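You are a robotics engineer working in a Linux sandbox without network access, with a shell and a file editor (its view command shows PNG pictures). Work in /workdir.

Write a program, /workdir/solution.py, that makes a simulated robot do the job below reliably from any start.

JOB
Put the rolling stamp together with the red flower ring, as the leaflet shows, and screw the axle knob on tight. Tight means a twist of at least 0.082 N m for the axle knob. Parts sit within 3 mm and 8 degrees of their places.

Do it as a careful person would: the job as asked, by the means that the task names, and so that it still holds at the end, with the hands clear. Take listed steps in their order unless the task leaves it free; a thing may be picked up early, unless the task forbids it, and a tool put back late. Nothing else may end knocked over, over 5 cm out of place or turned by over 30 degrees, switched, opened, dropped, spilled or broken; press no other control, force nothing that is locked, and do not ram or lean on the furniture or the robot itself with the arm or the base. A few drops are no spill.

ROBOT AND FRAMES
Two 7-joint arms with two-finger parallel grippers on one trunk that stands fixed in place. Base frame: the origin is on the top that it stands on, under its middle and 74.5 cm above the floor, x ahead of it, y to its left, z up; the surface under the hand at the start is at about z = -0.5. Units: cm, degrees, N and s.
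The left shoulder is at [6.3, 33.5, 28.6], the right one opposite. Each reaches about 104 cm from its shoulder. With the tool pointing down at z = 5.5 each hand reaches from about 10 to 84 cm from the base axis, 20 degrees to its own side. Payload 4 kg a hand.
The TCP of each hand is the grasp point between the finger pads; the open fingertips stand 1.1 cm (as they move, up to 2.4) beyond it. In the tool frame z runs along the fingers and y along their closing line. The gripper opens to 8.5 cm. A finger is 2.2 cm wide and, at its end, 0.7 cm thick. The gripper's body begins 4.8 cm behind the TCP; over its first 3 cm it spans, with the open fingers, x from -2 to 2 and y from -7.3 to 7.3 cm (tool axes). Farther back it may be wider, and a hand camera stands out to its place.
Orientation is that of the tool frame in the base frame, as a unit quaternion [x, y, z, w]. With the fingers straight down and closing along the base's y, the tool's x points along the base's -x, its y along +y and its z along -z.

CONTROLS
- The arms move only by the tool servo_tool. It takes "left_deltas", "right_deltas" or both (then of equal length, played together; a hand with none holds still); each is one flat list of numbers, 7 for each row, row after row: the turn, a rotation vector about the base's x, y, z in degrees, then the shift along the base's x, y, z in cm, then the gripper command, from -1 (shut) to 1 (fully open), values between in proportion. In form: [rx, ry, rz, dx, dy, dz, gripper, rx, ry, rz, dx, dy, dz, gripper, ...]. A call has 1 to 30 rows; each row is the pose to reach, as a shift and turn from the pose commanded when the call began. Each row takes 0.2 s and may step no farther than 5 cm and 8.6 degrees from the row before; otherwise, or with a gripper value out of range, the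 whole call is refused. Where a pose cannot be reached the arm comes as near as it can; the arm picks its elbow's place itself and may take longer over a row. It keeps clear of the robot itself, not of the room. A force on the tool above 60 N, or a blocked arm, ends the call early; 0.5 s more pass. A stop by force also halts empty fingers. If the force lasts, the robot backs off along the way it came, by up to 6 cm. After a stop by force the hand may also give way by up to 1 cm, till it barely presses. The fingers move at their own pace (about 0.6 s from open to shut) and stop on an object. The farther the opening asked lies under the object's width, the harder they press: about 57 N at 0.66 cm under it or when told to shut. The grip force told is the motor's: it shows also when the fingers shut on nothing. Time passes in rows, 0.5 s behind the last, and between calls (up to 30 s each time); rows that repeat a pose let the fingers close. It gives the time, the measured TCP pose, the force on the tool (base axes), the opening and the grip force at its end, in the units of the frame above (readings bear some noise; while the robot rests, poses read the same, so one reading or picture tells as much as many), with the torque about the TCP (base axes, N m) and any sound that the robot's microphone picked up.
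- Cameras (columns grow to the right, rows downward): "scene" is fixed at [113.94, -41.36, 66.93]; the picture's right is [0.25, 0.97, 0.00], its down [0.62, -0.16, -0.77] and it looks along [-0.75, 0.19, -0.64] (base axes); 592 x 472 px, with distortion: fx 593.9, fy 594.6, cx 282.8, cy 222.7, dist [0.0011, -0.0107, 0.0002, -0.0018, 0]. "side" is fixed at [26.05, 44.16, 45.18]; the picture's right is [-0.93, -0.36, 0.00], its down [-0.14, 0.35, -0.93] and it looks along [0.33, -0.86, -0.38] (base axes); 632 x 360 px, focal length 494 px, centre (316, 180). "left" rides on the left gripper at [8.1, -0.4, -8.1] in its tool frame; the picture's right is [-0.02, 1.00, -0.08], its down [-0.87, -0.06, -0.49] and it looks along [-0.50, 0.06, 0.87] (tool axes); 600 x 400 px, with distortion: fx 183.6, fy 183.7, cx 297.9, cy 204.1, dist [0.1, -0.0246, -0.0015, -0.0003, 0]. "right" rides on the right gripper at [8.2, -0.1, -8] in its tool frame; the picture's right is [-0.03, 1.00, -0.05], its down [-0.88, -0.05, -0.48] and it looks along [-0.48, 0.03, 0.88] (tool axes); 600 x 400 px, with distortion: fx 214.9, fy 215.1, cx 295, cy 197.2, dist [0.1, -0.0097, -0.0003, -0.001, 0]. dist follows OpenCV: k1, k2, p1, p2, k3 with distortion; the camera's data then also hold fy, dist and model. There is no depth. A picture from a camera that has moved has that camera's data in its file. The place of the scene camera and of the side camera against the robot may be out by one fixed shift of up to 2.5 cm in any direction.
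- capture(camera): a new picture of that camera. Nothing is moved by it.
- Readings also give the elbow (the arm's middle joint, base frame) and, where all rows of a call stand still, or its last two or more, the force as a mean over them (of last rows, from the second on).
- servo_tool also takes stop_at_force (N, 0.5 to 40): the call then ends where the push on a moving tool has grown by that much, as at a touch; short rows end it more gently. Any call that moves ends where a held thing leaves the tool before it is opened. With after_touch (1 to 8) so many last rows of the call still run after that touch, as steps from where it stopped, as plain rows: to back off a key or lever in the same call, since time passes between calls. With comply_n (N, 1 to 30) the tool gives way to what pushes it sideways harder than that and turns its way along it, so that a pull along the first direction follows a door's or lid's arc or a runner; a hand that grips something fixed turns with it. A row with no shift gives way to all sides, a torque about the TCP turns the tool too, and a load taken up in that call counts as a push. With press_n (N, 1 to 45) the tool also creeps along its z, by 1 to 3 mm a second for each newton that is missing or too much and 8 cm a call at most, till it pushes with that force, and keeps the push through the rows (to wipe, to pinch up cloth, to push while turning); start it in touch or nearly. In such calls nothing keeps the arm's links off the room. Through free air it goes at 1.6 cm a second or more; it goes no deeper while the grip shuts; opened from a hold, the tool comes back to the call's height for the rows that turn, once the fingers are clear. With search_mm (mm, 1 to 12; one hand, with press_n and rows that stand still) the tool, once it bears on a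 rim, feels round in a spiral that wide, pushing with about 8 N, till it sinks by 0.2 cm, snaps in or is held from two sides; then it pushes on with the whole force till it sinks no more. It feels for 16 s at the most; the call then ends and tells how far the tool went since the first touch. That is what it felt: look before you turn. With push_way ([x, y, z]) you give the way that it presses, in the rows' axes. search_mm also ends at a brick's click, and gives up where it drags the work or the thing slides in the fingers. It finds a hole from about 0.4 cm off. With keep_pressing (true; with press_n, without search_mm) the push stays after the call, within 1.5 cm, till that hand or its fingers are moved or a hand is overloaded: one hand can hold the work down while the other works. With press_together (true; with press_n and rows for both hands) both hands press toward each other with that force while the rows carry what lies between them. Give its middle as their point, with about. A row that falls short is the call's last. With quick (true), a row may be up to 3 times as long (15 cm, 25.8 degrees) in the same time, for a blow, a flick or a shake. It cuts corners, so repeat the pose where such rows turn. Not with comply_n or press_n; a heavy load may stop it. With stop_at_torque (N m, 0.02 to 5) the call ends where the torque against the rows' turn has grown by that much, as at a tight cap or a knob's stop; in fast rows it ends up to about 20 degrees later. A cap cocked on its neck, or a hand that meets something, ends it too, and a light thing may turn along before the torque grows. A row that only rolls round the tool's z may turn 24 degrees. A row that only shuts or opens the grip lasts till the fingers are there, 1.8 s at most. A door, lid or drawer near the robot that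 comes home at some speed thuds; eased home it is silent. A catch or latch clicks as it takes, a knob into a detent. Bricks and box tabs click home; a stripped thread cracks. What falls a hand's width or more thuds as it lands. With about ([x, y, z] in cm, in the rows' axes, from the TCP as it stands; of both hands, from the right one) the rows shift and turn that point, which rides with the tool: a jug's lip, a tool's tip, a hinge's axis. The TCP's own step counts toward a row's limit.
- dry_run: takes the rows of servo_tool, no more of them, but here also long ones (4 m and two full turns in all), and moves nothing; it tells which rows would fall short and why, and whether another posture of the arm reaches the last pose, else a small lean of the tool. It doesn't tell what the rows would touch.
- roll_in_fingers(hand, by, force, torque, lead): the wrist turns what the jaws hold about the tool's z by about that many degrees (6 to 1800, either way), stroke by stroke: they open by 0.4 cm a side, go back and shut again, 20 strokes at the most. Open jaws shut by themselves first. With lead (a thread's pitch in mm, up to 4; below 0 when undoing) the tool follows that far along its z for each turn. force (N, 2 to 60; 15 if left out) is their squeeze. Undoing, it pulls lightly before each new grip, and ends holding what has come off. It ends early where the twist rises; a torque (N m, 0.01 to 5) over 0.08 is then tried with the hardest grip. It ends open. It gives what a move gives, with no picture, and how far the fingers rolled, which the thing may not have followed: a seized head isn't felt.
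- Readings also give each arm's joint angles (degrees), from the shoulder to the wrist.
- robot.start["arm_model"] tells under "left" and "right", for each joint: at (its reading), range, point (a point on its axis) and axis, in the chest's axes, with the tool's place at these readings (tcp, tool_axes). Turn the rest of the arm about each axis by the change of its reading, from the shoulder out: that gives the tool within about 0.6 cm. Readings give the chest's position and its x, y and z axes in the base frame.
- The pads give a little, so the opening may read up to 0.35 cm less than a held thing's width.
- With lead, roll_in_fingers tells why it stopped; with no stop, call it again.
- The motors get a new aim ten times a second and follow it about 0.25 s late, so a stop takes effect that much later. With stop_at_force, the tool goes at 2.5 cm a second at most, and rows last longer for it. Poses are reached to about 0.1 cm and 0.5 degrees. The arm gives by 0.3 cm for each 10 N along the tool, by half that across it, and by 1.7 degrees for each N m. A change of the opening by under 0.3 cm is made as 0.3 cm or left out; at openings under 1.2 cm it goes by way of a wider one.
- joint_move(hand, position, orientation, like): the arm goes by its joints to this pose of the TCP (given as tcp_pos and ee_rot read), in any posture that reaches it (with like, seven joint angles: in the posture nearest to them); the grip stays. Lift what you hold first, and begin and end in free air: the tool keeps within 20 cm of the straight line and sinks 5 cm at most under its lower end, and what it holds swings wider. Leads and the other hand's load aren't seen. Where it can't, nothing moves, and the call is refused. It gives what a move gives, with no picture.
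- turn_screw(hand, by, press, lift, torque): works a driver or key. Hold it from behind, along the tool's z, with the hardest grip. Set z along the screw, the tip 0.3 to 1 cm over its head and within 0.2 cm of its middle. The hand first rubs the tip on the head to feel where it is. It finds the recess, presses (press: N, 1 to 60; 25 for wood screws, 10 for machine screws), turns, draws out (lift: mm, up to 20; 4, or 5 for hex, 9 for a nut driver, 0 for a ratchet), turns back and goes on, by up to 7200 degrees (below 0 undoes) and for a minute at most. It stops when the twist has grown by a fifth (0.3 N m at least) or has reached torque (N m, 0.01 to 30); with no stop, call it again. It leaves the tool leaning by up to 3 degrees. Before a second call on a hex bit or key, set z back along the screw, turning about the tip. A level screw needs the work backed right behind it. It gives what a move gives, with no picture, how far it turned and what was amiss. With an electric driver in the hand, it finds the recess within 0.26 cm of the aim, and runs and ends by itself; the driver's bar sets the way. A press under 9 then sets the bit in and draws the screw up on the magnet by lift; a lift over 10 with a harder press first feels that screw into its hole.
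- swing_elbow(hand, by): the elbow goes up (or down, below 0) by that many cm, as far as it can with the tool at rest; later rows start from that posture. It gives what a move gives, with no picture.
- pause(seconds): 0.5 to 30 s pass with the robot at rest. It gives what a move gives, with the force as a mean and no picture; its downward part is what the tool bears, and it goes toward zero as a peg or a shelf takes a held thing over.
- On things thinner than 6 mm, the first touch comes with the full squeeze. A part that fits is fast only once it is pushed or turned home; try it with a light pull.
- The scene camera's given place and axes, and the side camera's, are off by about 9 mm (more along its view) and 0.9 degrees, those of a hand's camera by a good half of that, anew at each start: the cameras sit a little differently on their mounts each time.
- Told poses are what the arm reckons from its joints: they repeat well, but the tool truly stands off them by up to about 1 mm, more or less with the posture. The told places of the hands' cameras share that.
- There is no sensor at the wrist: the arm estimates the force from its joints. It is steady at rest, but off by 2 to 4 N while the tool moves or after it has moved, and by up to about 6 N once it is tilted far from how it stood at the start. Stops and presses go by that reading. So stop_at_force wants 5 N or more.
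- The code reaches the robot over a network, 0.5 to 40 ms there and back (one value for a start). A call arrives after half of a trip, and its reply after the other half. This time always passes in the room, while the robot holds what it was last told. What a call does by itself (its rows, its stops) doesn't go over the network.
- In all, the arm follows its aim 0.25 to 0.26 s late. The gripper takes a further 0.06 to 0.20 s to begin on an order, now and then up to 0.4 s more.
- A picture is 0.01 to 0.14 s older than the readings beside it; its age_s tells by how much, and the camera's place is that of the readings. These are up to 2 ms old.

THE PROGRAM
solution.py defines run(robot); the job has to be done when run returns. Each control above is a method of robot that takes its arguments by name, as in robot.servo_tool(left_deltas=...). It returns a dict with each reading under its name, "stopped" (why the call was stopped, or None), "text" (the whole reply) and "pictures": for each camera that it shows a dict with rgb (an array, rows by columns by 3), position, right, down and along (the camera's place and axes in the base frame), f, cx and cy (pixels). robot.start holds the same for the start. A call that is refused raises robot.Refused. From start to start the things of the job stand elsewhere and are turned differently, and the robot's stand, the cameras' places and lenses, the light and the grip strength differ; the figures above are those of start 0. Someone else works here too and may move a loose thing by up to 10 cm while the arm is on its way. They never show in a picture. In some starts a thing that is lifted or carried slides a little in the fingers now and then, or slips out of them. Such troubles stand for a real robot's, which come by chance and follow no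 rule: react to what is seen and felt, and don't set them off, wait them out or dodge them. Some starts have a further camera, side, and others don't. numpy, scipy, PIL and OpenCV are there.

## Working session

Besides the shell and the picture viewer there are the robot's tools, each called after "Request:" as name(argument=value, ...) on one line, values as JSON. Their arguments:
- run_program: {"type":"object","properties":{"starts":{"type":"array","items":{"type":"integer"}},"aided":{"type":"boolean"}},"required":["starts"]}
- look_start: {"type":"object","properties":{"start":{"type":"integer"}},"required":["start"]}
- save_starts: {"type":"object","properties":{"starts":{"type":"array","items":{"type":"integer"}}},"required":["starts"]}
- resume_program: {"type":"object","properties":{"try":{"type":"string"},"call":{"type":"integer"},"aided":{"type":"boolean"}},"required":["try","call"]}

Start 0 reads:
clock: 0.0
left_tcp_pos: [45.86, 3.22, 36.09]
left_ee_rot: [0.0, 1.0, 0.0, 0.0]
left_force: [0.0, 0.0, 0.0]
left_torque: [0.0, 0.0, 0.0]
left_gripper_width: 8.52
left_gripper_force: 0.1
left_joint angles: [29.5, 26.5, -12.7, 62.8, 5.6, 91.2, 139.2]
left_elbow: [22.5, 24.28, 66.29]
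right_tcp_pos: [37.88, -46.19, 32.85]
right_ee_rot: [0.0, 1.0, 0.0, 0.0]
right_force: [0.0, 0.0, 0.0]
right_torque: [0.0, 0.0, 0.0]
right_gripper_width: 8.52
right_gripper_force: 0.0
right_joint angles: [0.6, 4.9, 25.7, 97.8, -2.1, 77.8, -154.5]
right_elbow: [9.9, -33.59, 70.48]
chest position: [-0.01, 0.01, 28.56]
chest axes: [[1.0, 0.0, 0.0], [0.0, 1.0, 0.0], [0.0, 0.0, 1.0]]
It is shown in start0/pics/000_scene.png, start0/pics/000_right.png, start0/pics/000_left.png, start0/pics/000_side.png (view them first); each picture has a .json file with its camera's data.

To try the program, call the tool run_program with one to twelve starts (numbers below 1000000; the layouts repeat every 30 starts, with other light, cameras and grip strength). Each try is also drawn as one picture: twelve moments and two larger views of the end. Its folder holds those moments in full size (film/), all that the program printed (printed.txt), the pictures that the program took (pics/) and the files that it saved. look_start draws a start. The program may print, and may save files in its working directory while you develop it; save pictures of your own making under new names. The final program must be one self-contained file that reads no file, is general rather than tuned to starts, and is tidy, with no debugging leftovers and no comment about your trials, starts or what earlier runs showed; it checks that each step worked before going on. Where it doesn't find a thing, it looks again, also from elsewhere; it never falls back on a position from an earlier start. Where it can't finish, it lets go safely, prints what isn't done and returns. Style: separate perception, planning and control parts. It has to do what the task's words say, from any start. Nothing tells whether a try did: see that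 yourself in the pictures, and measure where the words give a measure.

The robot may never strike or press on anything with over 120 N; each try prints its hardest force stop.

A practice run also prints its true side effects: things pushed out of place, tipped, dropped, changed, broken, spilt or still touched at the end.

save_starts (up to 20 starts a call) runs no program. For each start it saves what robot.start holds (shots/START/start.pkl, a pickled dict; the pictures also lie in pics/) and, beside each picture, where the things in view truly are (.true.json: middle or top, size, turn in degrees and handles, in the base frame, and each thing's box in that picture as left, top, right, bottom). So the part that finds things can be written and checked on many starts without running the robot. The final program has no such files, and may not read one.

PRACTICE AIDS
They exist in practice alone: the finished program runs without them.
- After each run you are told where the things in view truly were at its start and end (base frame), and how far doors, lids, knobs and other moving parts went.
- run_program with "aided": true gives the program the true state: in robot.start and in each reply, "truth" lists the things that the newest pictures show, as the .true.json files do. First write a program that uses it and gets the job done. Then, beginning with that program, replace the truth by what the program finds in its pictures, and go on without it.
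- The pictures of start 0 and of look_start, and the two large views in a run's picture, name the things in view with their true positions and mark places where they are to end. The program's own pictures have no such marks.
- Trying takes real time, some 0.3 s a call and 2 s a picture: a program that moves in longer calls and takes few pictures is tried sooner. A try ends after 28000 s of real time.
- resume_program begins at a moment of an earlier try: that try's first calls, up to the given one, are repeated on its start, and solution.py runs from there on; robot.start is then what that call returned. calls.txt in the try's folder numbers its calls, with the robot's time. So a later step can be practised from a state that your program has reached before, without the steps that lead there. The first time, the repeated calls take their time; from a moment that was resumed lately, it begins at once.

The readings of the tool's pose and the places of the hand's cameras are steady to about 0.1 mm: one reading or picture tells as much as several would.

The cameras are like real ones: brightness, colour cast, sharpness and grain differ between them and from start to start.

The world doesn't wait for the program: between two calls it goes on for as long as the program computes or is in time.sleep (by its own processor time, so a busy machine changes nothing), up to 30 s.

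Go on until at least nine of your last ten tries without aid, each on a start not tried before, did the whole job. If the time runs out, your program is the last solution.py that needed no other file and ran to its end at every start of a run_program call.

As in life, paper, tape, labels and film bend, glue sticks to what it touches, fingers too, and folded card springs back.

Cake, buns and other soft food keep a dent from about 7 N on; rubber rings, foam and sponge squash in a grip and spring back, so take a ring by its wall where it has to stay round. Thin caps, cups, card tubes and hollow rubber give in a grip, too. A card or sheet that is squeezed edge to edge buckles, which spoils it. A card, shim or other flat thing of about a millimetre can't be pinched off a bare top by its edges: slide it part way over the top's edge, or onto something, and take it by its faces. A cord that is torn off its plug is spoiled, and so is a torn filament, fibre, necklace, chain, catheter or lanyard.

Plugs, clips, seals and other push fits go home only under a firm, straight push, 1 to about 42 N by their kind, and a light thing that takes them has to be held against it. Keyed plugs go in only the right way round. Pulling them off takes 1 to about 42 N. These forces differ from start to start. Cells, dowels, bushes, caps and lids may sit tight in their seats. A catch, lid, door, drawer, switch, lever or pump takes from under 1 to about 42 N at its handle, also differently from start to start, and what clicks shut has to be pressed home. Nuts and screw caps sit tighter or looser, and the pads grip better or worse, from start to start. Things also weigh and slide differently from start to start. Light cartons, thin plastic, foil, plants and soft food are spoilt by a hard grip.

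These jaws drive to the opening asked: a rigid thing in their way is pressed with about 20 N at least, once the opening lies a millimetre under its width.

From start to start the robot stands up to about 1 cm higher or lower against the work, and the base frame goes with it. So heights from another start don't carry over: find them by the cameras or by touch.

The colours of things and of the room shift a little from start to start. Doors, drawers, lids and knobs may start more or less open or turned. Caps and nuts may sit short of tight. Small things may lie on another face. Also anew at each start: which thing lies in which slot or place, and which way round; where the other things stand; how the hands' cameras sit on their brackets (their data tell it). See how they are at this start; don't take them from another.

```bash
cd /workdir; ls -laR . | head -60; nproc; python3 -c "import cv2, numpy, scipy; print(cv2.__version__, numpy.__version__, scipy.__version__)"; cat start0/pics/*.json
```

```text
.:
total 16
drwxr-xr-x  4 agent agent 4096 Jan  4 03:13 .
drwxr-xr-x 22 root  root  4096 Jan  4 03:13 ..
drwxr-xr-x  2 agent agent 4096 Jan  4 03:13 pics
drwxr-xr-x  3 agent agent 4096 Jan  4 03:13 start0

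./pics:
total 8
drwxr-xr-x 2 agent agent 4096 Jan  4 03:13 .
drwxr-xr-x 4 agent agent 4096 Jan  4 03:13 ..

./start0:
total 12
drwxr-xr-x 3 agent agent 4096 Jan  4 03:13 .
drwxr-xr-x 4 agent agent 4096 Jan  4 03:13 ..
drwxr-xr-x 2 agent agent 4096 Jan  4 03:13 pics

./start0/pics:
total 1464
drwxr-xr-x 2 agent agent   4096 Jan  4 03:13 .
drwxr-xr-x 3 agent agent   4096 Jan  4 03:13 ..
-rw-r--r-- 1 agent agent    269 Jan  1  1970 000_left.json
-rw-r--r-- 1 agent agent 385776 Jan  1  1970 000_left.png
-rw-r--r-- 1 agent agent    271 Jan  1  1970 000_right.json
-rw-r--r-- 1 agent agent 399683 Jan  1  1970 000_right.png
-rw-r--r-- 1 agent agent    274 Jan  1  1970 000_scene.json
-rw-r--r-- 1 agent agent 386625 Jan  1  1970 000_scene.png
-rw-r--r-- 1 agent agent    194 Jan  1  1970 000_side.json
-rw-r--r-- 1 agent agent 294004 Jan  1  1970 000_side.png
2
4.12.0 2.3.5 1.16.1
{"position": [37.75, 2.78, 44.15], "right": [0.0179, 0.9963, 0.0842], "down": [0.8676, -0.0574, 0.494], "along": [0.497, 0.0641, -0.8654], "f": 183.6, "cx": 297.9, "cy": 204.1, "fy": 183.7, "dist": [0.1, -0.0246, -0.0015, -0.0003, 0], "model": "radial", "age_s": 0.035}{"position": [29.77, -46.27, 40.9], "right": [0.0299, 0.9982, 0.0524], "down": [0.8761, -0.0514, 0.4794], "along": [0.4812, 0.0316, -0.8761], "f": 214.9, "cx": 295.0, "cy": 197.2, "fy": 215.1, "dist": [0.1, -0.0097, -0.0003, -0.001, 0], "model": "radial", "age_s": 0.035}{"position": [113.94, -41.36, 66.93], "right": [0.2484, 0.9687, 0.0], "down": [0.6169, -0.1582, -0.771], "along": [-0.7468, 0.1915, -0.6369], "f": 593.9, "cx": 282.8, "cy": 222.7, "fy": 594.6, "dist": [0.0011, -0.0107, 0.0002, -0.0018, 0], "model": "radial", "age_s": 0.077}{"position": [26.05, 44.16, 45.18], "right": [-0.9333, -0.3591, 0.0], "down": [-0.1357, 0.3528, -0.9258],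 "along": [0.3325, -0.864, -0.378], "f": 494.5, "cx": 316.0, "cy": 180.0, "age_s": 0.055}
```

View /workdir/start0/pics/000_scene.png

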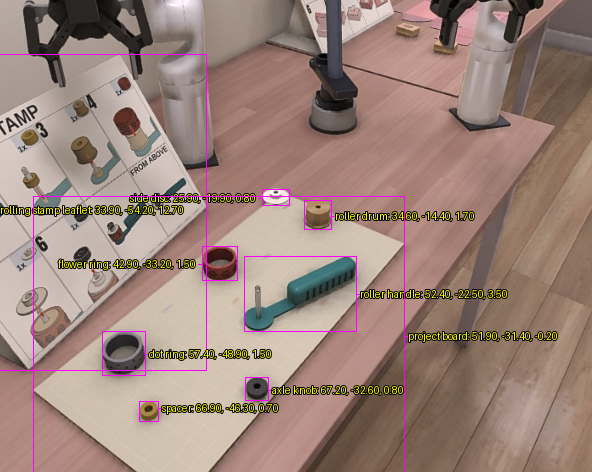

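View /workdir/start0/pics/000_right.png

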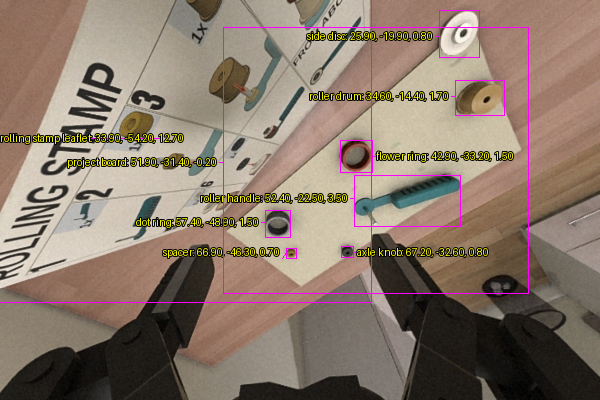

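View /workdir/start0/pics/000_left.png

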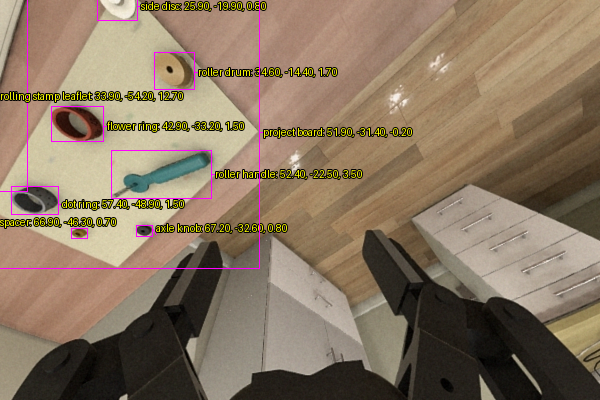

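View /workdir/start0/pics/000_side.png

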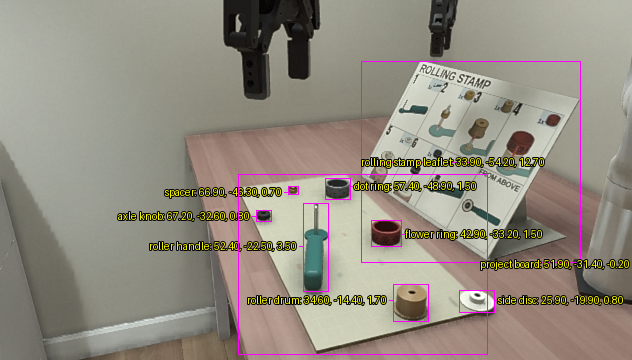

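Request:
save_starts(starts=[0,1,2,3,4,5,6,7,8,9,10,11,12,13,14,15,16,17,18,19])

```text
shots/0: start.pkl, pics/000_scene.true.json, pics/000_right.true.json, pics/000_left.true.json, pics/000_side.true.json
shots/1: start.pkl, pics/000_scene.true.json, pics/000_right.true.json, pics/000_left.true.json, pics/000_side.true.json
shots/2: start.pkl, pics/000_scene.true.json, pics/000_right.true.json, pics/000_left.true.json, pics/000_side.true.json
shots/3: start.pkl, pics/000_scene.true.json, pics/000_right.true.json, pics/000_left.true.json, pics/000_side.true.json
shots/4: start.pkl, pics/000_scene.true.json, pics/000_right.true.json, pics/000_left.true.json, pics/000_side.true.json
shots/5: start.pkl, pics/000_scene.true.json, pics/000_right.true.json, pics/000_left.true.json, pics/000_side.true.json
shots/6: start.pkl, pics/000_scene.true.json, pics/000_right.true.json, pics/000_left.true.json, pics/000_side.true.json
shots/7: start.pkl, pics/000_scene.true.json, pics/000_right.true.json, pics/000_left.true.json, pics/000_side.true.json
shots/8: start.pkl, pics/000_scene.true.json, pics/000_right.true.json, pics/000_left.true.json, pics/000_side.true.json
shots/9: start.pkl, pics/000_scene.true.json, pics/000_right.true.json, pics/000_left.true.json, pics/000_side.true.json
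shots/10: start.pkl, pics/000_scene.true.json, pics/000_right.true.json, pics/000_left.true.json, pics/000_side.true.json
shots/11: start.pkl, pics/000_scene.true.json, pics/000_right.true.json, pics/000_left.true.json, pics/000_side.true.json
shots/12: start.pkl, pics/000_scene.true.json, pics/000_right.true.json, pics/000_left.true.json, pics/000_side.true.json
shots/13: start.pkl, pics/000_scene.true.json, pics/000_right.true.json, pics/000_left.true.json, pics/000_side.true.json
shots/14: start.pkl, pics/000_scene.true.json, pics/000_right.true.json, pics/000_left.true.json, pics/000_side.true.json
shots/15: start.pkl, pics/000_scene.true.json, pics/000_right.true.json, pics/000_left.true.json, pics/000_side.true.json
shots/16: start.pkl, pics/000_scene.true.json, pics/000_right.true.json, pics/000_left.true.json, pics/000_side.true.json
shots/17: start.pkl, pics/000_scene.true.json, pics/000_right.true.json, pics/000_left.true.json, pics/000_side.true.json
shots/18: start.pkl, pics/000_scene.true.json, pics/000_right.true.json, pics/000_left.true.json, pics/000_side.true.json
shots/19: start.pkl, pics/000_scene.true.json, pics/000_right.true.json, pics/000_left.true.json, pics/000_side.true.json
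```

```bash
cd /workdir; ls shots shots/0 shots/0/pics; cat shots/0/pics/*scene.true.json; python3 -c "
import pickle
d=pickle.load(open('shots/0/start.pkl','rb'))
for k,v in d.items():
    if k=='pictures':
        for c,p in v.items(): print(c,{a:(b if a!='rgb' else b.shape) for a,b in p.items()})
    else: print(k,repr(v))
"
```

```text
shots:
0
1
10
11
12
13
14
15
16
17
18
19
2
3
4
5
6
7
8
9

shots/0:
pics
start.pkl

shots/0/pics:
000_left.json
000_left.png
000_left.true.json
000_right.json
000_right.png
000_right.true.json
000_scene.json
000_scene.png
000_scene.true.json
000_side.json
000_side.png
000_side.true.json
{"time_s": 0.0, "things": [{"name": "roller handle", "centre": [52.4, -22.5, 3.5], "size": [19.7, 4.4, 6.7], "yaw": 109.0, "tilt": 0, "foot_top_z": [0.2, 6.8], "box": [244, 256, 356, 331]}, {"name": "spacer", "centre": [66.9, -46.3, 0.7], "size": [2.2, 2.1, 1.0], "yaw": 84.0, "tilt": 0, "foot_top_z": [0.2, 1.2], "box": [139, 401, 158, 421]}, {"name": "roller drum", "centre": [34.6, -14.4, 1.7], "size": [4.9, 4.9, 3.1], "yaw": -53.0, "tilt": 0, "foot_top_z": [0.2, 3.3], "box": [304, 200, 331, 229]}, {"name": "flower ring", "centre": [42.9, -33.2, 1.5], "size": [5.3, 5.3, 2.6], "yaw": -170.0, "tilt": 0, "foot_top_z": [0.2, 2.8], "box": [202, 246, 237, 280]}, {"name": "side disc", "centre": [25.9, -19.9, 0.8], "size": [4.9, 4.9, 1.2], "yaw": 165.0, "tilt": 0, "foot_top_z": [0.2, 1.4], "box": [262, 189, 289, 205]}, {"name": "axle knob", "centre": [67.2, -32.6, 0.8], "size": [2.8, 2.8, 1.3], "yaw": -97.0, "tilt": 0, "foot_top_z": [0.2, 1.5], "box": [245, 377, 268, 400]}, {"name": "rolling stamp leaflet", "centre": [33.9, -54.2, 12.7], "size": [42.0, 19.3, 26.5], "yaw": 137.0, "tilt": 0, "foot_top_z": [-0.5, 26.0], "box": [-30, 54, 206, 370]}, {"name": "dot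 ring", "centre": [57.4, -48.9, 1.5], "size": [5.3, 5.3, 2.6], "yaw": 130.0, "tilt": 0, "foot_top_z": [0.2, 2.8], "box": [102, 331, 145, 375]}, {"name": "project board", "centre": [51.9, -31.4, -0.2], "size": [55.0, 26.0, 0.7], "yaw": 130.0, "tilt": 0, "foot_top_z": [-0.5, 0.2], "box": [33, 196, 404, 474]}]}stopped None
text 'clock: 0.0\nleft_tcp_pos: [45.86, 3.22, 36.09]\nleft_ee_rot: [0.0, 1.0, 0.0, 0.0]\nleft_force: [0.0, 0.0, 0.0]\nleft_torque: [0.0, 0.0, 0.0]\nleft_gripper_width: 8.52\nleft_gripper_force: 0.1\nleft_joint angles: [29.5, 26.5, -12.7, 62.8, 5.6, 91.2, 139.2]\nleft_elbow: [22.5, 24.28, 66.29]\nright_tcp_pos: [37.88, -46.19, 32.85]\nright_ee_rot: [0.0, 1.0, 0.0, 0.0]\nright_force: [0.0, 0.0, 0.0]\nright_torque: [0.0, 0.0, 0.0]\nright_gripper_width: 8.52\nright_gripper_force: 0.0\nright_joint angles: [0.6, 4.9, 25.7, 97.8, -2.1, 77.8, -154.5]\nright_elbow: [9.9, -33.59, 70.48]\nchest position: [-0.01, 0.01, 28.56]\nchest axes: [[1.0, 0.0, 0.0], [0.0, 1.0, 0.0], [0.0, 0.0, 1.0]]'
clock 0.0
left_tcp_pos [45.86, 3.22, 36.09]
left_ee_rot [0.0, 1.0, 0.0, 0.0]
left_force [0.0, 0.0, 0.0]
left_torque [0.0, 0.0, 0.0]
left_gripper_width 8.52
left_gripper_force 0.1
left_joint angles [29.5, 26.5, -12.7, 62.8, 5.6, 91.2, 139.2]
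left_elbow [22.5, 24.28, 66.29]
right_tcp_pos [37.88, -46.19, 32.85]
right_ee_rot [0.0, 1.0, 0.0, 0.0]
right_force [0.0, 0.0, 0.0]
right_torque [0.0, 0.0, 0.0]
right_gripper_width 8.52
right_gripper_force 0.0
right_joint angles [0.6, 4.9, 25.7, 97.8, -2.1, 77.8, -154.5]
right_elbow [9.9, -33.59, 70.48]
chest position [-0.01, 0.01, 28.56]
chest axes [[1.0, 0.0, 0.0], [0.0, 1.0, 0.0], [0.0, 0.0, 1.0]]
scene {'position': array([113.94, -41.36,  66.93]), 'right': array([0.2484, 0.9687, 0.    ]), 'down': array([ 0.6169, -0.1582, -0.771 ]), 'along': array([-0.7468,  0.1915, -0.6369]), 'f': 593.9, 'cx': 282.8, 'cy': 222.7, 'fy': 594.6, 'dist': array([ 0.0011, -0.0107,  0.0002, -0.0018,  0.    ]), 'model': 'radial', 'age_s': 0.077, 'rgb': (472, 592, 3)}
right {'position': array([ 29.77, -46.27,  40.9 ]), 'right': array([0.0299, 0.9982, 0.0524]), 'down': array([ 0.8761, -0.0514,  0.4794]), 'along': array([ 0.4812,  0.0316, -0.8761]), 'f': 214.9, 'cx': 295.0, 'cy': 197.2, 'fy': 215.1, 'dist': array([ 0.1   , -0.0097, -0.0003, -0.001 ,  0.    ]), 'model': 'radial', 'age_s': 0.035, 'rgb': (400, 600, 3)}
left {'position': array([37.75,  2.78, 44.15]), 'right': array([0.0179, 0.9963, 0.0842]), 'down': array([ 0.8676, -0.0574,  0.494 ]), 'along': array([ 0.497 ,  0.0641, -0.8654]), 'f': 183.6, 'cx': 297.9, 'cy': 204.1, 'fy': 183.7, 'dist': array([ 0.1   , -0.0246, -0.0015, -0.0003,  0.    ]), 'model': 'radial', 'age_s': 0.035, 'rgb': (400, 600, 3)}
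side {'position': array([26.05, 44.16, 45.18]), 'right': array([-0.9333, -0.3591,  0.    ]), 'down': array([-0.1357,  0.3528, -0.9258]), 'along': array([ 0.3325, -0.864 , -0.378 ]), 'f': 494.5, 'cx': 316.0, 'cy': 180.0, 'age_s': 0.055, 'rgb': (360, 632, 3)}
arm_model {'left': {'at': [29.52, 26.53, -12.71, 62.78, 5.63, 91.23, 139.18], 'range': [[-175.0, 175.0], [-126.0, 126.0], [-175.0, 175.0], [2.0, 145.0], [-175.0, 175.0], [-117.0, 117.0], [-175.0, 175.0]], 'point': [[6.0, 33.0, -12.83], [6.26, 33.47, 0.0], [14.76, 29.39, 18.83], [22.52, 24.28, 37.71], [37.87, 10.18, 38.23], [45.88, 3.25, 38.46], [45.87, 3.23, 21.72]], 'axis': [[0.0, 0.0, -1.0], [0.4927, 0.8702, 0.0], [0.3887, -0.2201, 0.8947], [0.652, 0.7518, -0.0983], [0.7567, -0.6534, 0.0219], [0.6536, 0.7569, -0.0003], [0.0001, -0.0004, -1.0]], 'slides': [False, False, False, False, False, False, False], 'tcp': [45.87, 3.22, 7.51], 'tool_axes': [[-1.0, -0.0002, -0.0001], [-0.0002, 1.0, -0.0004], [0.0001, -0.0004, -1.0]]}, 'right': {'at': [0.64, 4.89, 25.74, 97.81, -2.15, 77.81, -154.55], 'range': [[-175.0, 175.0], [-126.0, 126.0], [-175.0, 175.0], [2.0, 145.0], [-175.0, 175.0], [-117.0, 117.0], [-175.0, 175.0]], 'point': [[6.0, -33.0, -12.83], [6.01, -33.54, 0.0], [7.81, -34.15, 20.97], [9.87, -33.56, 41.9], [28.53, -41.75, 37.47], [37.88, -46.18, 35.23], [37.88, -46.17, 18.49]], 'axis': [[0.0, 0.0, 1.0], [-0.0111, 0.9999, 0.0], [-0.0852, -0.0009, -0.9964], [0.4227, 0.9055, -0.037], [-0.8823, 0.4205, 0.2114], [0.4302, 0.9027, -0.0004], [0.0004, 0.0003, 1.0]], 'slides': [False, False, False, False, False, False, False], 'tcp': [37.88, -46.18, 4.28], 'tool_axes': [[-1.0, 0.0005, 0.0004], [0.0005, 1.0, -0.0003], [-0.0004, -0.0003, -1.0]]}}
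```

Request:
save_starts(starts=[20,21,22,23,24,25,26,27,28,29,30,31,32,33,34,35,36,37,38,39])

```text
shots/20: start.pkl, pics/000_scene.true.json, pics/000_right.true.json, pics/000_left.true.json, pics/000_side.true.json
shots/21: start.pkl, pics/000_scene.true.json, pics/000_right.true.json, pics/000_left.true.json, pics/000_side.true.json
shots/22: start.pkl, pics/000_scene.true.json, pics/000_right.true.json, pics/000_left.true.json, pics/000_side.true.json
shots/23: start.pkl, pics/000_scene.true.json, pics/000_right.true.json, pics/000_left.true.json, pics/000_side.true.json
shots/24: start.pkl, pics/000_scene.true.json, pics/000_right.true.json, pics/000_left.true.json, pics/000_side.true.json
shots/25: start.pkl, pics/000_scene.true.json, pics/000_right.true.json, pics/000_left.true.json, pics/000_side.true.json
shots/26: start.pkl, pics/000_scene.true.json, pics/000_right.true.json, pics/000_left.true.json, pics/000_side.true.json
shots/27: start.pkl, pics/000_scene.true.json, pics/000_right.true.json, pics/000_left.true.json, pics/000_side.true.json
shots/28: start.pkl, pics/000_scene.true.json, pics/000_right.true.json, pics/000_left.true.json, pics/000_side.true.json
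shots/29: start.pkl, pics/000_scene.true.json, pics/000_right.true.json, pics/000_left.true.json, pics/000_side.true.json
shots/30: start.pkl, pics/000_scene.true.json, pics/000_right.true.json, pics/000_left.true.json, pics/000_side.true.json
shots/31: start.pkl, pics/000_scene.true.json, pics/000_right.true.json, pics/000_left.true.json, pics/000_side.true.json
shots/32: start.pkl, pics/000_scene.true.json, pics/000_right.true.json, pics/000_left.true.json, pics/000_side.true.json
shots/33: start.pkl, pics/000_scene.true.json, pics/000_right.true.json, pics/000_left.true.json, pics/000_side.true.json
shots/34: start.pkl, pics/000_scene.true.json, pics/000_right.true.json, pics/000_left.true.json, pics/000_side.true.json
shots/35: start.pkl, pics/000_scene.true.json, pics/000_right.true.json, pics/000_left.true.json, pics/000_side.true.json
shots/36: start.pkl, pics/000_scene.true.json, pics/000_right.true.json, pics/000_left.true.json, pics/000_side.true.json
shots/37: start.pkl, pics/000_scene.true.json, pics/000_right.true.json, pics/000_left.true.json, pics/000_side.true.json
shots/38: start.pkl, pics/000_scene.true.json, pics/000_right.true.json, pics/000_left.true.json, pics/000_side.true.json
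shots/39: start.pkl, pics/000_scene.true.json, pics/000_right.true.json, pics/000_left.true.json, pics/000_side.true.json
```

```bash
cd /workdir; mkdir -p v; cat > mont.py <<'E'
import sys, cv2, numpy as np
def mont(files, out, cols=4, w=480, labels=None):
    ims=[]
    for i,f in enumerate(files):
        im=cv2.imread(f) if isinstance(f,str) else f
        if im is None: im=np.zeros((300,400,3),np.uint8)
        im=cv2.resize(im,(w,int(im.shape[0]*w/im.shape[1])),interpolation=cv2.INTER_AREA if w<im.shape[1] else cv2.INTER_CUBIC)
        if labels: cv2.putText(im,str(labels[i]),(5,20),0,0.7,(255,0,255),2)
        ims.append(im)
    h=max(i.shape[0] for i in ims)
    rows=(len(ims)+cols-1)//cols
    M=np.zeros((rows*h,cols*w,3),np.uint8)
    for i,im in enumerate(ims):
        M[(i//cols)*h:(i//cols)*h+im.shape[0],(i%cols)*w:(i%cols+1)*w]=im
    cv2.imwrite(out,M)
E
python3 -c "
from mont import *
mont([f'shots/{i}/pics/000_scene.png' for i in range(12)],'v/a.png',labels=list(range(12)))
im=cv2.imread('shots/0/pics/000_side.png')[50:270,350:600]; cv2.imwrite('v/b.png',cv2.resize(im,None,fx=4,fy=4,interpolation=cv2.INTER_CUBIC))
"
python3 - <<'E'
import json,glob,pickle
for s in range(40):
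    d=pickle.load(open(f'/workdir/shots/{s}/start.pkl','rb'))
    T={}
    for f in glob.glob(f'/workdir/shots/{s}/pics/*.true.json'):
        for t in json.load(open(f))['things']: T[t['name']]=t
    print(s,list(d['pictures']),d['left_tcp_pos'],d['right_tcp_pos'])
    print('   ',' | '.join(f"{k.split()[-1] if 'ring' not in k else k.split()[0]} {t['centre']} {t['yaw']:.0f}"+(f" T{t['tilt']}" if t['tilt'] else '') for k,t in sorted(T.items())))
E
```

```text
0 ['scene', 'right', 'left', 'side'] [45.86, 3.22, 36.09] [37.88, -46.19, 32.85]
    knob [67.2, -32.6, 0.8] -97 | dot [57.4, -48.9, 1.5] 130 | flower [42.9, -33.2, 1.5] -170 | board [51.9, -31.4, -0.2] 130 | drum [34.6, -14.4, 1.7] -53 | handle [52.4, -22.5, 3.5] 109 | leaflet [33.9, -54.2, 12.7] 137 | disc [25.9, -19.9, 0.8] 165 | spacer [66.9, -46.3, 0.7] 84
1 ['scene', 'right', 'left', 'side'] [45.74, 5.64, 36.48] [43.7, -38.73, 26.43]
    knob [51.1, 0.6, 1.2] -49 | dot [71.2, -35.4, 1.9] 148 | flower [56.0, -6.7, 1.9] -5 | board [60.5, -20.5, 0.2] 148 | drum [88.3, -22.8, 2.1] 16 | handle [55.0, -21.0, 3.9] -35 | leaflet [45.9, -44.2, 13.1] 149 | disc [40.8, -5.6, 1.2] 160 | spacer [69.5, -9.8, 0.7] 68 T24
2 ['scene', 'right', 'left', 'side'] [43.52, 51.95, 34.92] [37.19, 5.6, 32.41]
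    knob [53.6, 51.6, 0.8] 36 | dot [66.6, 48.0, 1.5] -139 | flower [27.8, 36.7, 1.5] -20 | board [49.2, 42.1, -0.2] -139 | drum [59.9, 54.4, 1.7] 37 | handle [40.0, 46.3, 3.5] -48 | disc [21.3, 34.0, 0.8] 119 | spacer [53.7, 35.8, 0.7] 134
3 ['scene', 'right', 'left', 'side'] [41.52, 62.76, 26.5] [37.4, 4.05, 33.96]
    knob [19.2, 45.8, 0.5] 59 | dot [60.7, 49.7, 1.2] -151 | flower [16.4, 38.3, 1.2] -14 | board [42.4, 47.7, -0.5] -151 | drum [53.2, 59.1, 1.4] 58 | handle [40.8, 49.2, 3.2] -108 | leaflet [63.0, 23.2, 12.4] -147 | disc [28.0, 31.7, 0.5] 61 | spacer [52.5, 39.4, 0.4] 163
4 ['scene', 'right', 'left', 'side'] [44.24, 51.7, 29.96] [37.44, 3.75, 33.56]
    knob [23.1, 16.9, 0.8] -38 | dot [62.6, 21.3, 1.4] -169 | flower [68.6, 26.9, 1.4] -12 | board [44.6, 24.8, -0.2] -169 | drum [21.9, 28.4, 1.7] 31 | handle [48.3, 15.3, 3.5] -176 | leaflet [51.7, -4.0, 12.7] -174 | disc [25.9, 12.1, 0.7] 44 | spacer [53.3, 23.3, 0.6] 145
5 ['scene', 'right', 'left', 'side'] [44.91, 9.71, 31.48] [47.8, -25.92, 29.67]
    knob [40.5, -13.7, 0.8] -161 | dot [69.3, -29.1, 1.5] 145 | flower [49.0, -13.4, 1.5] -171 | board [59.3, -13.6, -0.2] 145 | drum [71.8, -13.0, 1.7] 0 | handle [55.3, -5.8, 3.5] 178 | leaflet [42.6, -40.0, 12.7] 148 | disc [52.7, -20.1, 0.8] 6 | spacer [76.7, -18.8, 0.7] -166
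6 ['scene', 'right', 'left', 'side'] [46.7, 53.45, 32.24] [36.94, 7.08, 35.25]
    knob [51.3, 42.8, 0.9] 28 | dot [59.1, 53.9, 1.5] -143 | flower [30.2, 53.7, 1.5] -52 | board [41.3, 49.1, -0.1] -143 | drum [20.5, 44.6, 1.8] 108 | handle [43.9, 51.3, 3.5] 40 | leaflet [45.4, 17.9, 12.8] -140 | disc [34.0, 32.6, 0.8] -53 | spacer [61.5, 63.4, 0.7] -74
7 ['scene', 'right', 'left', 'side'] [38.45, 47.0, 31.77] [37.58, 2.12, 25.35]
    knob [67.3, 37.8, 0.9] 178 | flower [51.3, 39.4, 1.6] 116 | board [51.8, 31.2, -0.1] -161 | drum [30.1, 22.7, 1.8] 10 | handle [52.0, 30.1, 3.6] 21 | leaflet [59.2, -1.7, 12.8] -165 | disc [32.5, 14.1, 0.9] 170 | spacer [79.0, 21.2, 0.1] 81
8 ['scene', 'right', 'left', 'side'] [45.94, 1.41, 36.11] [50.64, -44.29, 28.09]
    knob [34.3, -10.4, 0.8] 91 | dot [63.8, -41.3, 1.5] 142 | flower [56.3, -11.2, 1.5] 159 | board [54.8, -25.2, -0.2] 142 | drum [74.0, -42.5, 1.7] 10 | handle [79.3, -29.4, 3.5] 153 | leaflet [41.3, -51.4, 12.8] 134 | disc [49.6, -21.4, 0.8] -139 | spacer [45.9, -32.3, 0.7] 49
9 ['scene', 'right', 'left', 'side'] [48.4, 51.21, 31.88] [37.71, -0.35, 29.76]
    knob [51.0, 32.9, 1.0] 131 | flower [34.1, 29.6, 1.7] 38 | board [54.3, 22.2, 0.0] -172 | drum [71.4, 36.0, 1.9] -125 | handle [51.2, 24.1, 3.7] -147 | leaflet [53.8, -5.0, 13.0] -174 | disc [54.1, 10.7, 1.0] 56 | spacer [65.7, 26.5, 0.9] 113
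10 ['scene', 'right', 'left', 'side'] [46.02, 0.46, 35.9] [49.91, -54.6, 26.43]
    knob [71.2, -37.7, 0.6] 122 | dot [62.1, -43.5, 1.3] 140 | flower [45.2, -34.1, 1.3] -94 | board [53.5, -27.2, -0.4] 140 | drum [65.1, -20.9, 1.5] -79 | handle [46.0, -15.2, 3.3] 22 | leaflet [32.3, -48.9, 12.6] 133 | disc [30.6, -22.3, 0.6] 168 | spacer [65.6, -30.6, 0.5] 28
11 ['scene', 'right', 'left', 'side'] [36.93, 7.33, 35.49] [43.34, -32.77, 31.7]
    knob [82.8, -16.2, 1.1] -141 | dot [75.1, -34.7, 1.8] 142 | flower [48.5, 2.5, 1.8] 110 | board [66.0, -18.7, 0.1] 142 | drum [67.1, -22.1, 2.0] 153 | handle [60.6, -5.8, 3.8] -132 | leaflet [41.8, -40.7, 13.0] 150 | disc [43.6, -3.9, 1.1] -137 | spacer [85.8, -18.7, 1.0] 36
12 ['scene', 'right', 'left', 'side'] [50.03, 54.67, 27.26] [37.59, 1.9, 27.35]
    knob [26.7, 29.5, 1.2] -75 | dot [58.3, 10.7, 1.9] 178 | flower [17.0, 21.9, 1.9] 84 | board [41.6, 18.3, 0.2] 178 | drum [64.9, 29.6, 2.1] -15 | handle [44.2, 20.8, 3.9] -114 | leaflet [36.4, -12.8, 13.1] -169 | disc [35.0, 9.3, 1.2] 93 | spacer [53.3, 25.0, 1.1] 77
13 ['scene', 'right', 'left', 'side'] [42.32, 46.27, 35.96] [37.12, 6.07, 32.95]
    knob [32.3, 29.9, 1.2] -4 | dot [58.6, 47.6, 1.9] -153 | flower [43.1, 34.8, 1.9] -48 | board [40.3, 46.0, 0.2] -153 | drum [32.5, 41.1, 2.1] -97 | handle [25.4, 51.2, 3.9] -147 | leaflet [55.5, 15.4, 13.1] -150 | disc [22.3, 40.2, 1.1] 91 | spacer [60.8, 63.4, 1.0] -123
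14 ['scene', 'right', 'left', 'side'] [43.62, 61.26, 25.94] [36.95, 7.12, 27.85]
    knob [21.8, 27.8, 0.7] -90 | dot [61.2, 48.3, 1.4] -143 | flower [60.4, 62.0, 1.4] 113 | board [43.4, 43.7, -0.3] -143 | drum [43.6, 31.0, 1.6] -137 | handle [36.9, 45.1, 3.4] -91 | leaflet [54.9, 10.7, 12.7] -137 | disc [27.7, 21.0, 0.7] 88 | spacer [52.8, 45.2, 0.6] 149
15 ['scene', 'right', 'left', 'side'] [46.97, 33.44, 35.65] [37.39, -3.62, 30.17]
    knob [53.7, 4.7, 1.3] -167 | flower [61.1, 22.5, 2.0] 142 | board [62.4, 16.6, 0.3] 178 | drum [50.4, 29.7, 2.2] -48 | handle [64.0, 12.8, 4.0] 17 | leaflet [60.4, -10.5, 13.2] -179 | disc [45.9, 11.0, 1.3] 125 | spacer [84.8, 15.1, 1.2] -123
16 ['scene', 'right', 'left', 'side'] [36.7, 8.05, 36.34] [46.94, -27.39, 33.66]
    knob [58.1, -19.6, 1.1] 18 | dot [73.1, -31.3, 1.8] 152 | flower [60.3, -27.8, 1.8] -109 | board [61.5, -17.0, 0.1] 152 | drum [58.8, -3.9, 2.0] -84 | handle [77.0, -20.3, 3.8] 134 | leaflet [49.1, -44.8, 13.0] 149 | disc [42.7, 6.8, 0.9] -179 T15 | spacer [66.8, -25.4, 0.9] -44
17 ['scene', 'right', 'left', 'side'] [41.47, 60.77, 28.5] [37.06, 6.58, 32.08]
    knob [70.7, 41.8, 1.0] -39 | flower [69.4, 28.4, 1.7] -138 | drum [47.8, 12.6, 1.9] 21 | handle [44.8, 29.8, 3.7] -102 | leaflet [64.3, 0.0, 13.0] -167 | disc [60.1, 41.0, 1.0] -129 | spacer [91.7, 44.4, 0.9] -67
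18 ['scene', 'right', 'left', 'side'] [47.39, 55.61, 27.99] [37.57, 2.51, 34.65]
    knob [58.4, 17.0, 1.3] -89 | dot [65.1, 11.0, 1.9] -177 | flower [29.9, 20.9, 1.9] -74 | board [47.7, 17.0, 0.3] -177 | drum [72.5, 25.0, 2.2] -122 | handle [50.1, 29.5, 4.0] -4 | leaflet [54.1, -10.9, 13.2] -176 | disc [35.0, 28.5, 1.2] 22 | spacer [50.9, 8.9, 1.1] 154
19 ['scene', 'right', 'left', 'side'] [39.25, 45.58, 31.93] [37.35, 4.3, 31.23]
    knob [68.9, 16.8, 0.7] 127 | dot [64.4, 11.9, 1.4] 178 | flower [65.3, 23.8, 1.4] 58 | board [47.6, 19.3, -0.3] 178 | drum [20.7, 28.0, 1.6] 122 | handle [40.4, 22.1, 3.4] -31 | leaflet [36.9, -11.5, 12.6] 170 | disc [22.2, 9.3, 0.7] 150 | spacer [54.9, 9.3, 0.6] -73
20 ['scene', 'right', 'left', 'side'] [45.87, 3.71, 36.0] [40.46, -42.71, 30.55]
    knob [37.1, -36.1, 0.7] -113 | dot [56.7, -49.4, 1.4] 137 | flower [70.5, -36.4, 1.4] -145 | board [49.1, -32.7, -0.3] 137 | drum [39.8, -14.2, 1.6] -178 | handle [50.9, -27.2, 3.4] 21 | leaflet [29.3, -52.4, 12.6] 131 | disc [45.1, -10.2, 0.5] -60 T13 | spacer [55.8, -41.2, 0.6] -162
21 ['scene', 'right', 'left', 'side'] [16.86, 32.87, 24.44] [16.84, -32.86, 24.41]
    knob [38.0, -29.4, 0.6] 139 | flower [51.3, -28.4, 1.2] -4 | board [53.3, -26.2, -0.4] 139 | drum [39.1, -19.6, 1.5] 25 | handle [63.4, -19.8, 3.3] -165 | leaflet [29.1, -48.1, 12.5] 136 | disc [28.5, -14.2, 0.5] 67 | spacer [49.7, -10.6, 0.4] 68
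22 ['scene', 'right', 'left', 'side'] [54.32, 1.18, 28.48] [43.69, -41.72, 24.99]
    knob [52.7, -7.4, 0.4] 23 | dot [70.9, -41.2, 1.1] 144 | flower [66.3, -15.0, 1.1] -3 | board [61.1, -25.7, -0.6] 144 | drum [80.1, -27.3, 1.3] -179 | handle [64.4, -23.9, 3.1] 134 | leaflet [35.5, -44.8, 12.3] 156 | disc [38.3, -1.5, -0.3] 115 | spacer [51.3, -4.3, 0.3] -63
23 ['scene', 'right', 'left', 'side'] [38.93, 56.65, 34.53] [37.3, 5.28, 29.42]
    knob [21.1, 30.0, 0.7] 90 | dot [63.8, 42.8, 1.3] -150 | flower [61.8, 62.6, 1.3] -36 | board [45.6, 40.3, -0.3] -150 | drum [27.3, 38.9, 1.6] 88 | handle [46.7, 45.0, 3.4] 99 | leaflet [64.5, 16.4, 12.6] -157 | disc [55.5, 35.9, 0.6] -66 | spacer [50.5, 52.1, 0.5] 18
24 ['scene', 'right', 'left', 'side'] [54.19, -4.01, 28.41] [36.91, -48.0, 33.96]
    knob [36.5, -8.2, 0.4] 119 | dot [55.5, -48.5, 1.1] 132 | flower [51.2, -15.9, 1.1] 11 | board [49.4, -31.2, -0.6] 132 | drum [74.0, -43.4, 1.3] -19 | handle [62.0, -36.2, 3.1] -155 | leaflet [28.4, -52.4, 12.3] 129 | disc [40.6, -37.4, 0.4] 42 | spacer [69.1, -38.5, 0.3] 158
25 ['scene', 'right', 'left', 'side'] [43.16, 58.9, 31.23] [37.03, 6.66, 31.02]
    knob [43.5, 24.5, 1.1] 31 | dot [64.6, 20.7, 1.7] -172 | flower [38.4, 34.5, 1.7] -147 | board [46.8, 25.1, 0.1] -172 | drum [49.8, 17.5, 2.0] 38 | handle [66.1, 36.1, 3.8] 133 | leaflet [40.9, -6.5, 13.0] -164 | disc [27.9, 22.2, 1.0] -156 | spacer [50.5, 38.0, 0.9] 114
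26 ['scene', 'right', 'left', 'side'] [53.19, 46.81, 27.51] [37.58, -1.62, 31.46]
    knob [81.1, 16.6, 1.2] 156 | flower [86.1, 5.8, 1.9] -157 | board [62.0, 16.1, 0.2] 171 | drum [44.4, 25.8, 2.1] -131 | handle [59.7, 24.0, 3.9] 19 | leaflet [57.1, -17.7, 13.1] -168 | disc [38.5, 9.6, 1.1] -28 | spacer [63.4, 4.2, 1.0] 78
27 ['scene', 'right', 'left', 'side'] [43.28, 45.34, 36.27] [37.65, 1.27, 25.88]
    knob [63.3, 27.5, 1.2] 64 | dot [66.5, 14.4, 1.9] -172 | flower [25.4, 25.3, 1.9] 140 | board [48.7, 19.0, 0.2] -172 | drum [61.7, 21.8, 2.1] -34 | handle [43.0, 23.7, 3.9] -24 | leaflet [47.7, -12.2, 13.1] -167 | disc [26.7, 10.0, 1.1] -81 | spacer [75.0, 23.2, 1.0] -119
28 ['scene', 'right', 'left', 'side'] [43.53, 45.14, 32.41] [37.61, 1.0, 27.75]
    knob [25.4, 22.8, 1.1] -152 | dot [67.2, 22.4, 1.8] -179 | flower [44.4, 18.7, 1.8] 136 | board [50.1, 29.1, 0.1] -179 | drum [64.9, 29.1, 2.0] -134 | handle [41.6, 33.7, 3.8] 160 | leaflet [46.2, -4.3, 13.0] -172 | disc [52.4, 24.5, 1.0] -174 | spacer [64.6, 41.5, 0.9] 62
29 ['scene', 'right', 'left', 'side'] [42.22, 34.23, 27.97] [37.63, -1.1, 27.74]
    knob [67.8, 26.6, 1.1] 89 | flower [34.3, 27.4, 1.8] 110 | board [59.6, 14.8, 0.1] 173 | drum [82.5, 13.8, 2.0] -172 | handle [47.2, 12.8, 3.8] 151 | leaflet [52.1, -16.6, 13.0] -170 | disc [51.2, 25.9, 1.1] 69 | spacer [64.1, 3.7, 1.0] -172
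30 ['scene', 'right', 'left', 'side'] [54.29, 1.4, 29.87] [42.14, -42.4, 34.56]
    knob [67.2, -32.6, 0.8] -97 | dot [57.4, -48.9, 1.5] 130 | flower [42.9, -33.2, 1.5] -170 | board [51.9, -31.3, -0.2] 130 | drum [34.6, -14.4, 1.7] -53 | handle [52.4, -22.4, 3.5] 109 | leaflet [33.9, -54.2, 12.7] 137 | disc [25.9, -19.9, 0.8] 165 | spacer [66.9, -46.3, 0.7] 84
31 ['scene', 'right', 'left', 'side'] [45.77, 4.21, 36.45] [36.12, -28.45, 34.37]
    knob [51.1, 0.6, 1.2] -49 | flower [56.0, -6.7, 1.9] -5 | board [60.5, -20.5, 0.2] 148 | drum [88.3, -22.8, 2.1] 16 | handle [55.0, -21.0, 3.9] -35 | leaflet [45.9, -44.2, 13.1] 149 | disc [40.8, -5.6, 1.2] 160 | spacer [69.5, -9.8, 0.7] 68 T24
32 ['scene', 'right', 'left', 'side'] [40.82, 47.62, 27.35] [37.38, 4.13, 34.52]
    knob [53.6, 51.6, 0.8] 36 | dot [66.6, 48.0, 1.5] -139 | flower [27.8, 36.7, 1.5] -20 | board [49.2, 42.1, -0.2] -139 | drum [59.9, 54.4, 1.7] 37 | handle [40.0, 46.3, 3.5] -48 | disc [21.3, 34.0, 0.8] 119 | spacer [53.7, 35.8, 0.7] 134
33 ['scene', 'right', 'left', 'side'] [37.48, 53.71, 32.45] [37.5, 3.23, 29.05]
    knob [19.2, 45.8, 0.5] 59 | dot [60.7, 49.7, 1.2] -151 | flower [16.4, 38.3, 1.2] -14 | board [42.4, 47.7, -0.5] -151 | drum [53.2, 59.1, 1.4] 58 | handle [40.8, 49.2, 3.2] -108 | leaflet [63.0, 23.2, 12.4] -147 | disc [28.0, 31.7, 0.5] 61 | spacer [52.5, 39.4, 0.4] 163
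34 ['scene', 'right', 'left', 'side'] [43.41, 61.48, 26.48] [37.62, -1.06, 27.97]
    knob [23.1, 16.9, 0.8] -38 | dot [62.6, 21.3, 1.4] -169 | flower [68.6, 26.9, 1.4] -12 | board [44.6, 24.8, -0.2] -169 | drum [21.9, 28.4, 1.7] 31 | handle [48.3, 15.3, 3.5] -176 | leaflet [51.7, -4.0, 12.7] -174 | disc [25.9, 12.1, 0.7] 44 | spacer [53.3, 23.3, 0.6] 145
35 ['scene', 'right', 'left', 'side'] [44.75, 10.53, 30.72] [42.13, -34.35, 32.67]
    knob [40.5, -13.7, 0.8] -161 | dot [69.3, -29.1, 1.5] 145 | flower [49.0, -13.4, 1.5] -171 | board [59.3, -13.6, -0.2] 145 | drum [71.8, -13.0, 1.7] 0 | handle [55.3, -5.8, 3.5] 178 | leaflet [42.6, -40.0, 12.7] 148 | disc [52.7, -20.1, 0.8] 6 | spacer [76.7, -18.8, 0.7] -166
36 ['scene', 'right', 'left', 'side'] [43.0, 61.76, 30.93] [45.89, 2.53, 25.46]
    knob [51.3, 42.8, 0.9] 28 | dot [59.1, 53.9, 1.5] -143 | flower [30.2, 53.7, 1.5] -52 | board [41.3, 49.1, -0.1] -143 | drum [20.5, 44.6, 1.8] 108 | handle [43.9, 51.3, 3.5] 40 | leaflet [45.4, 17.9, 12.8] -140 | disc [34.0, 32.6, 0.8] -53 | spacer [61.5, 63.4, 0.7] -74
37 ['scene', 'right', 'left', 'side'] [37.88, 49.95, 33.76] [37.66, 1.01, 32.22]
    knob [67.3, 37.8, 0.9] 178 | flower [51.3, 39.4, 1.6] 116 | board [51.8, 31.2, -0.1] -161 | drum [30.1, 22.7, 1.8] 10 | handle [52.0, 30.1, 3.6] 21 | leaflet [59.2, -1.7, 12.8] -165 | disc [32.5, 14.1, 0.9] 170 | spacer [79.0, 21.2, 0.1] 81
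38 ['scene', 'right', 'left', 'side'] [45.92, 1.58, 36.15] [37.89, -48.11, 27.15]
    knob [34.3, -10.4, 0.8] 91 | dot [63.8, -41.3, 1.5] 142 | flower [56.3, -11.2, 1.5] 159 | board [54.8, -25.2, -0.2] 142 | drum [74.0, -42.5, 1.7] 10 | handle [79.3, -29.4, 3.5] 153 | leaflet [41.3, -51.4, 12.8] 134 | disc [49.6, -21.4, 0.8] -139 | spacer [45.9, -32.3, 0.7] 49
39 ['scene', 'right', 'left', 'side'] [44.77, 38.72, 27.38] [37.6, -1.46, 36.26]
    knob [51.0, 32.9, 1.0] 131 | dot [72.1, 17.6, 1.7] -172 | flower [34.1, 29.6, 1.7] 38 | board [54.3, 22.2, 0.0] -172 | drum [71.4, 36.0, 1.9] -125 | handle [51.2, 24.1, 3.7] -147 | leaflet [53.8, -4.9, 13.0] -174 | disc [54.1, 10.7, 1.0] 56 | spacer [65.7, 26.5, 0.9] 113
```

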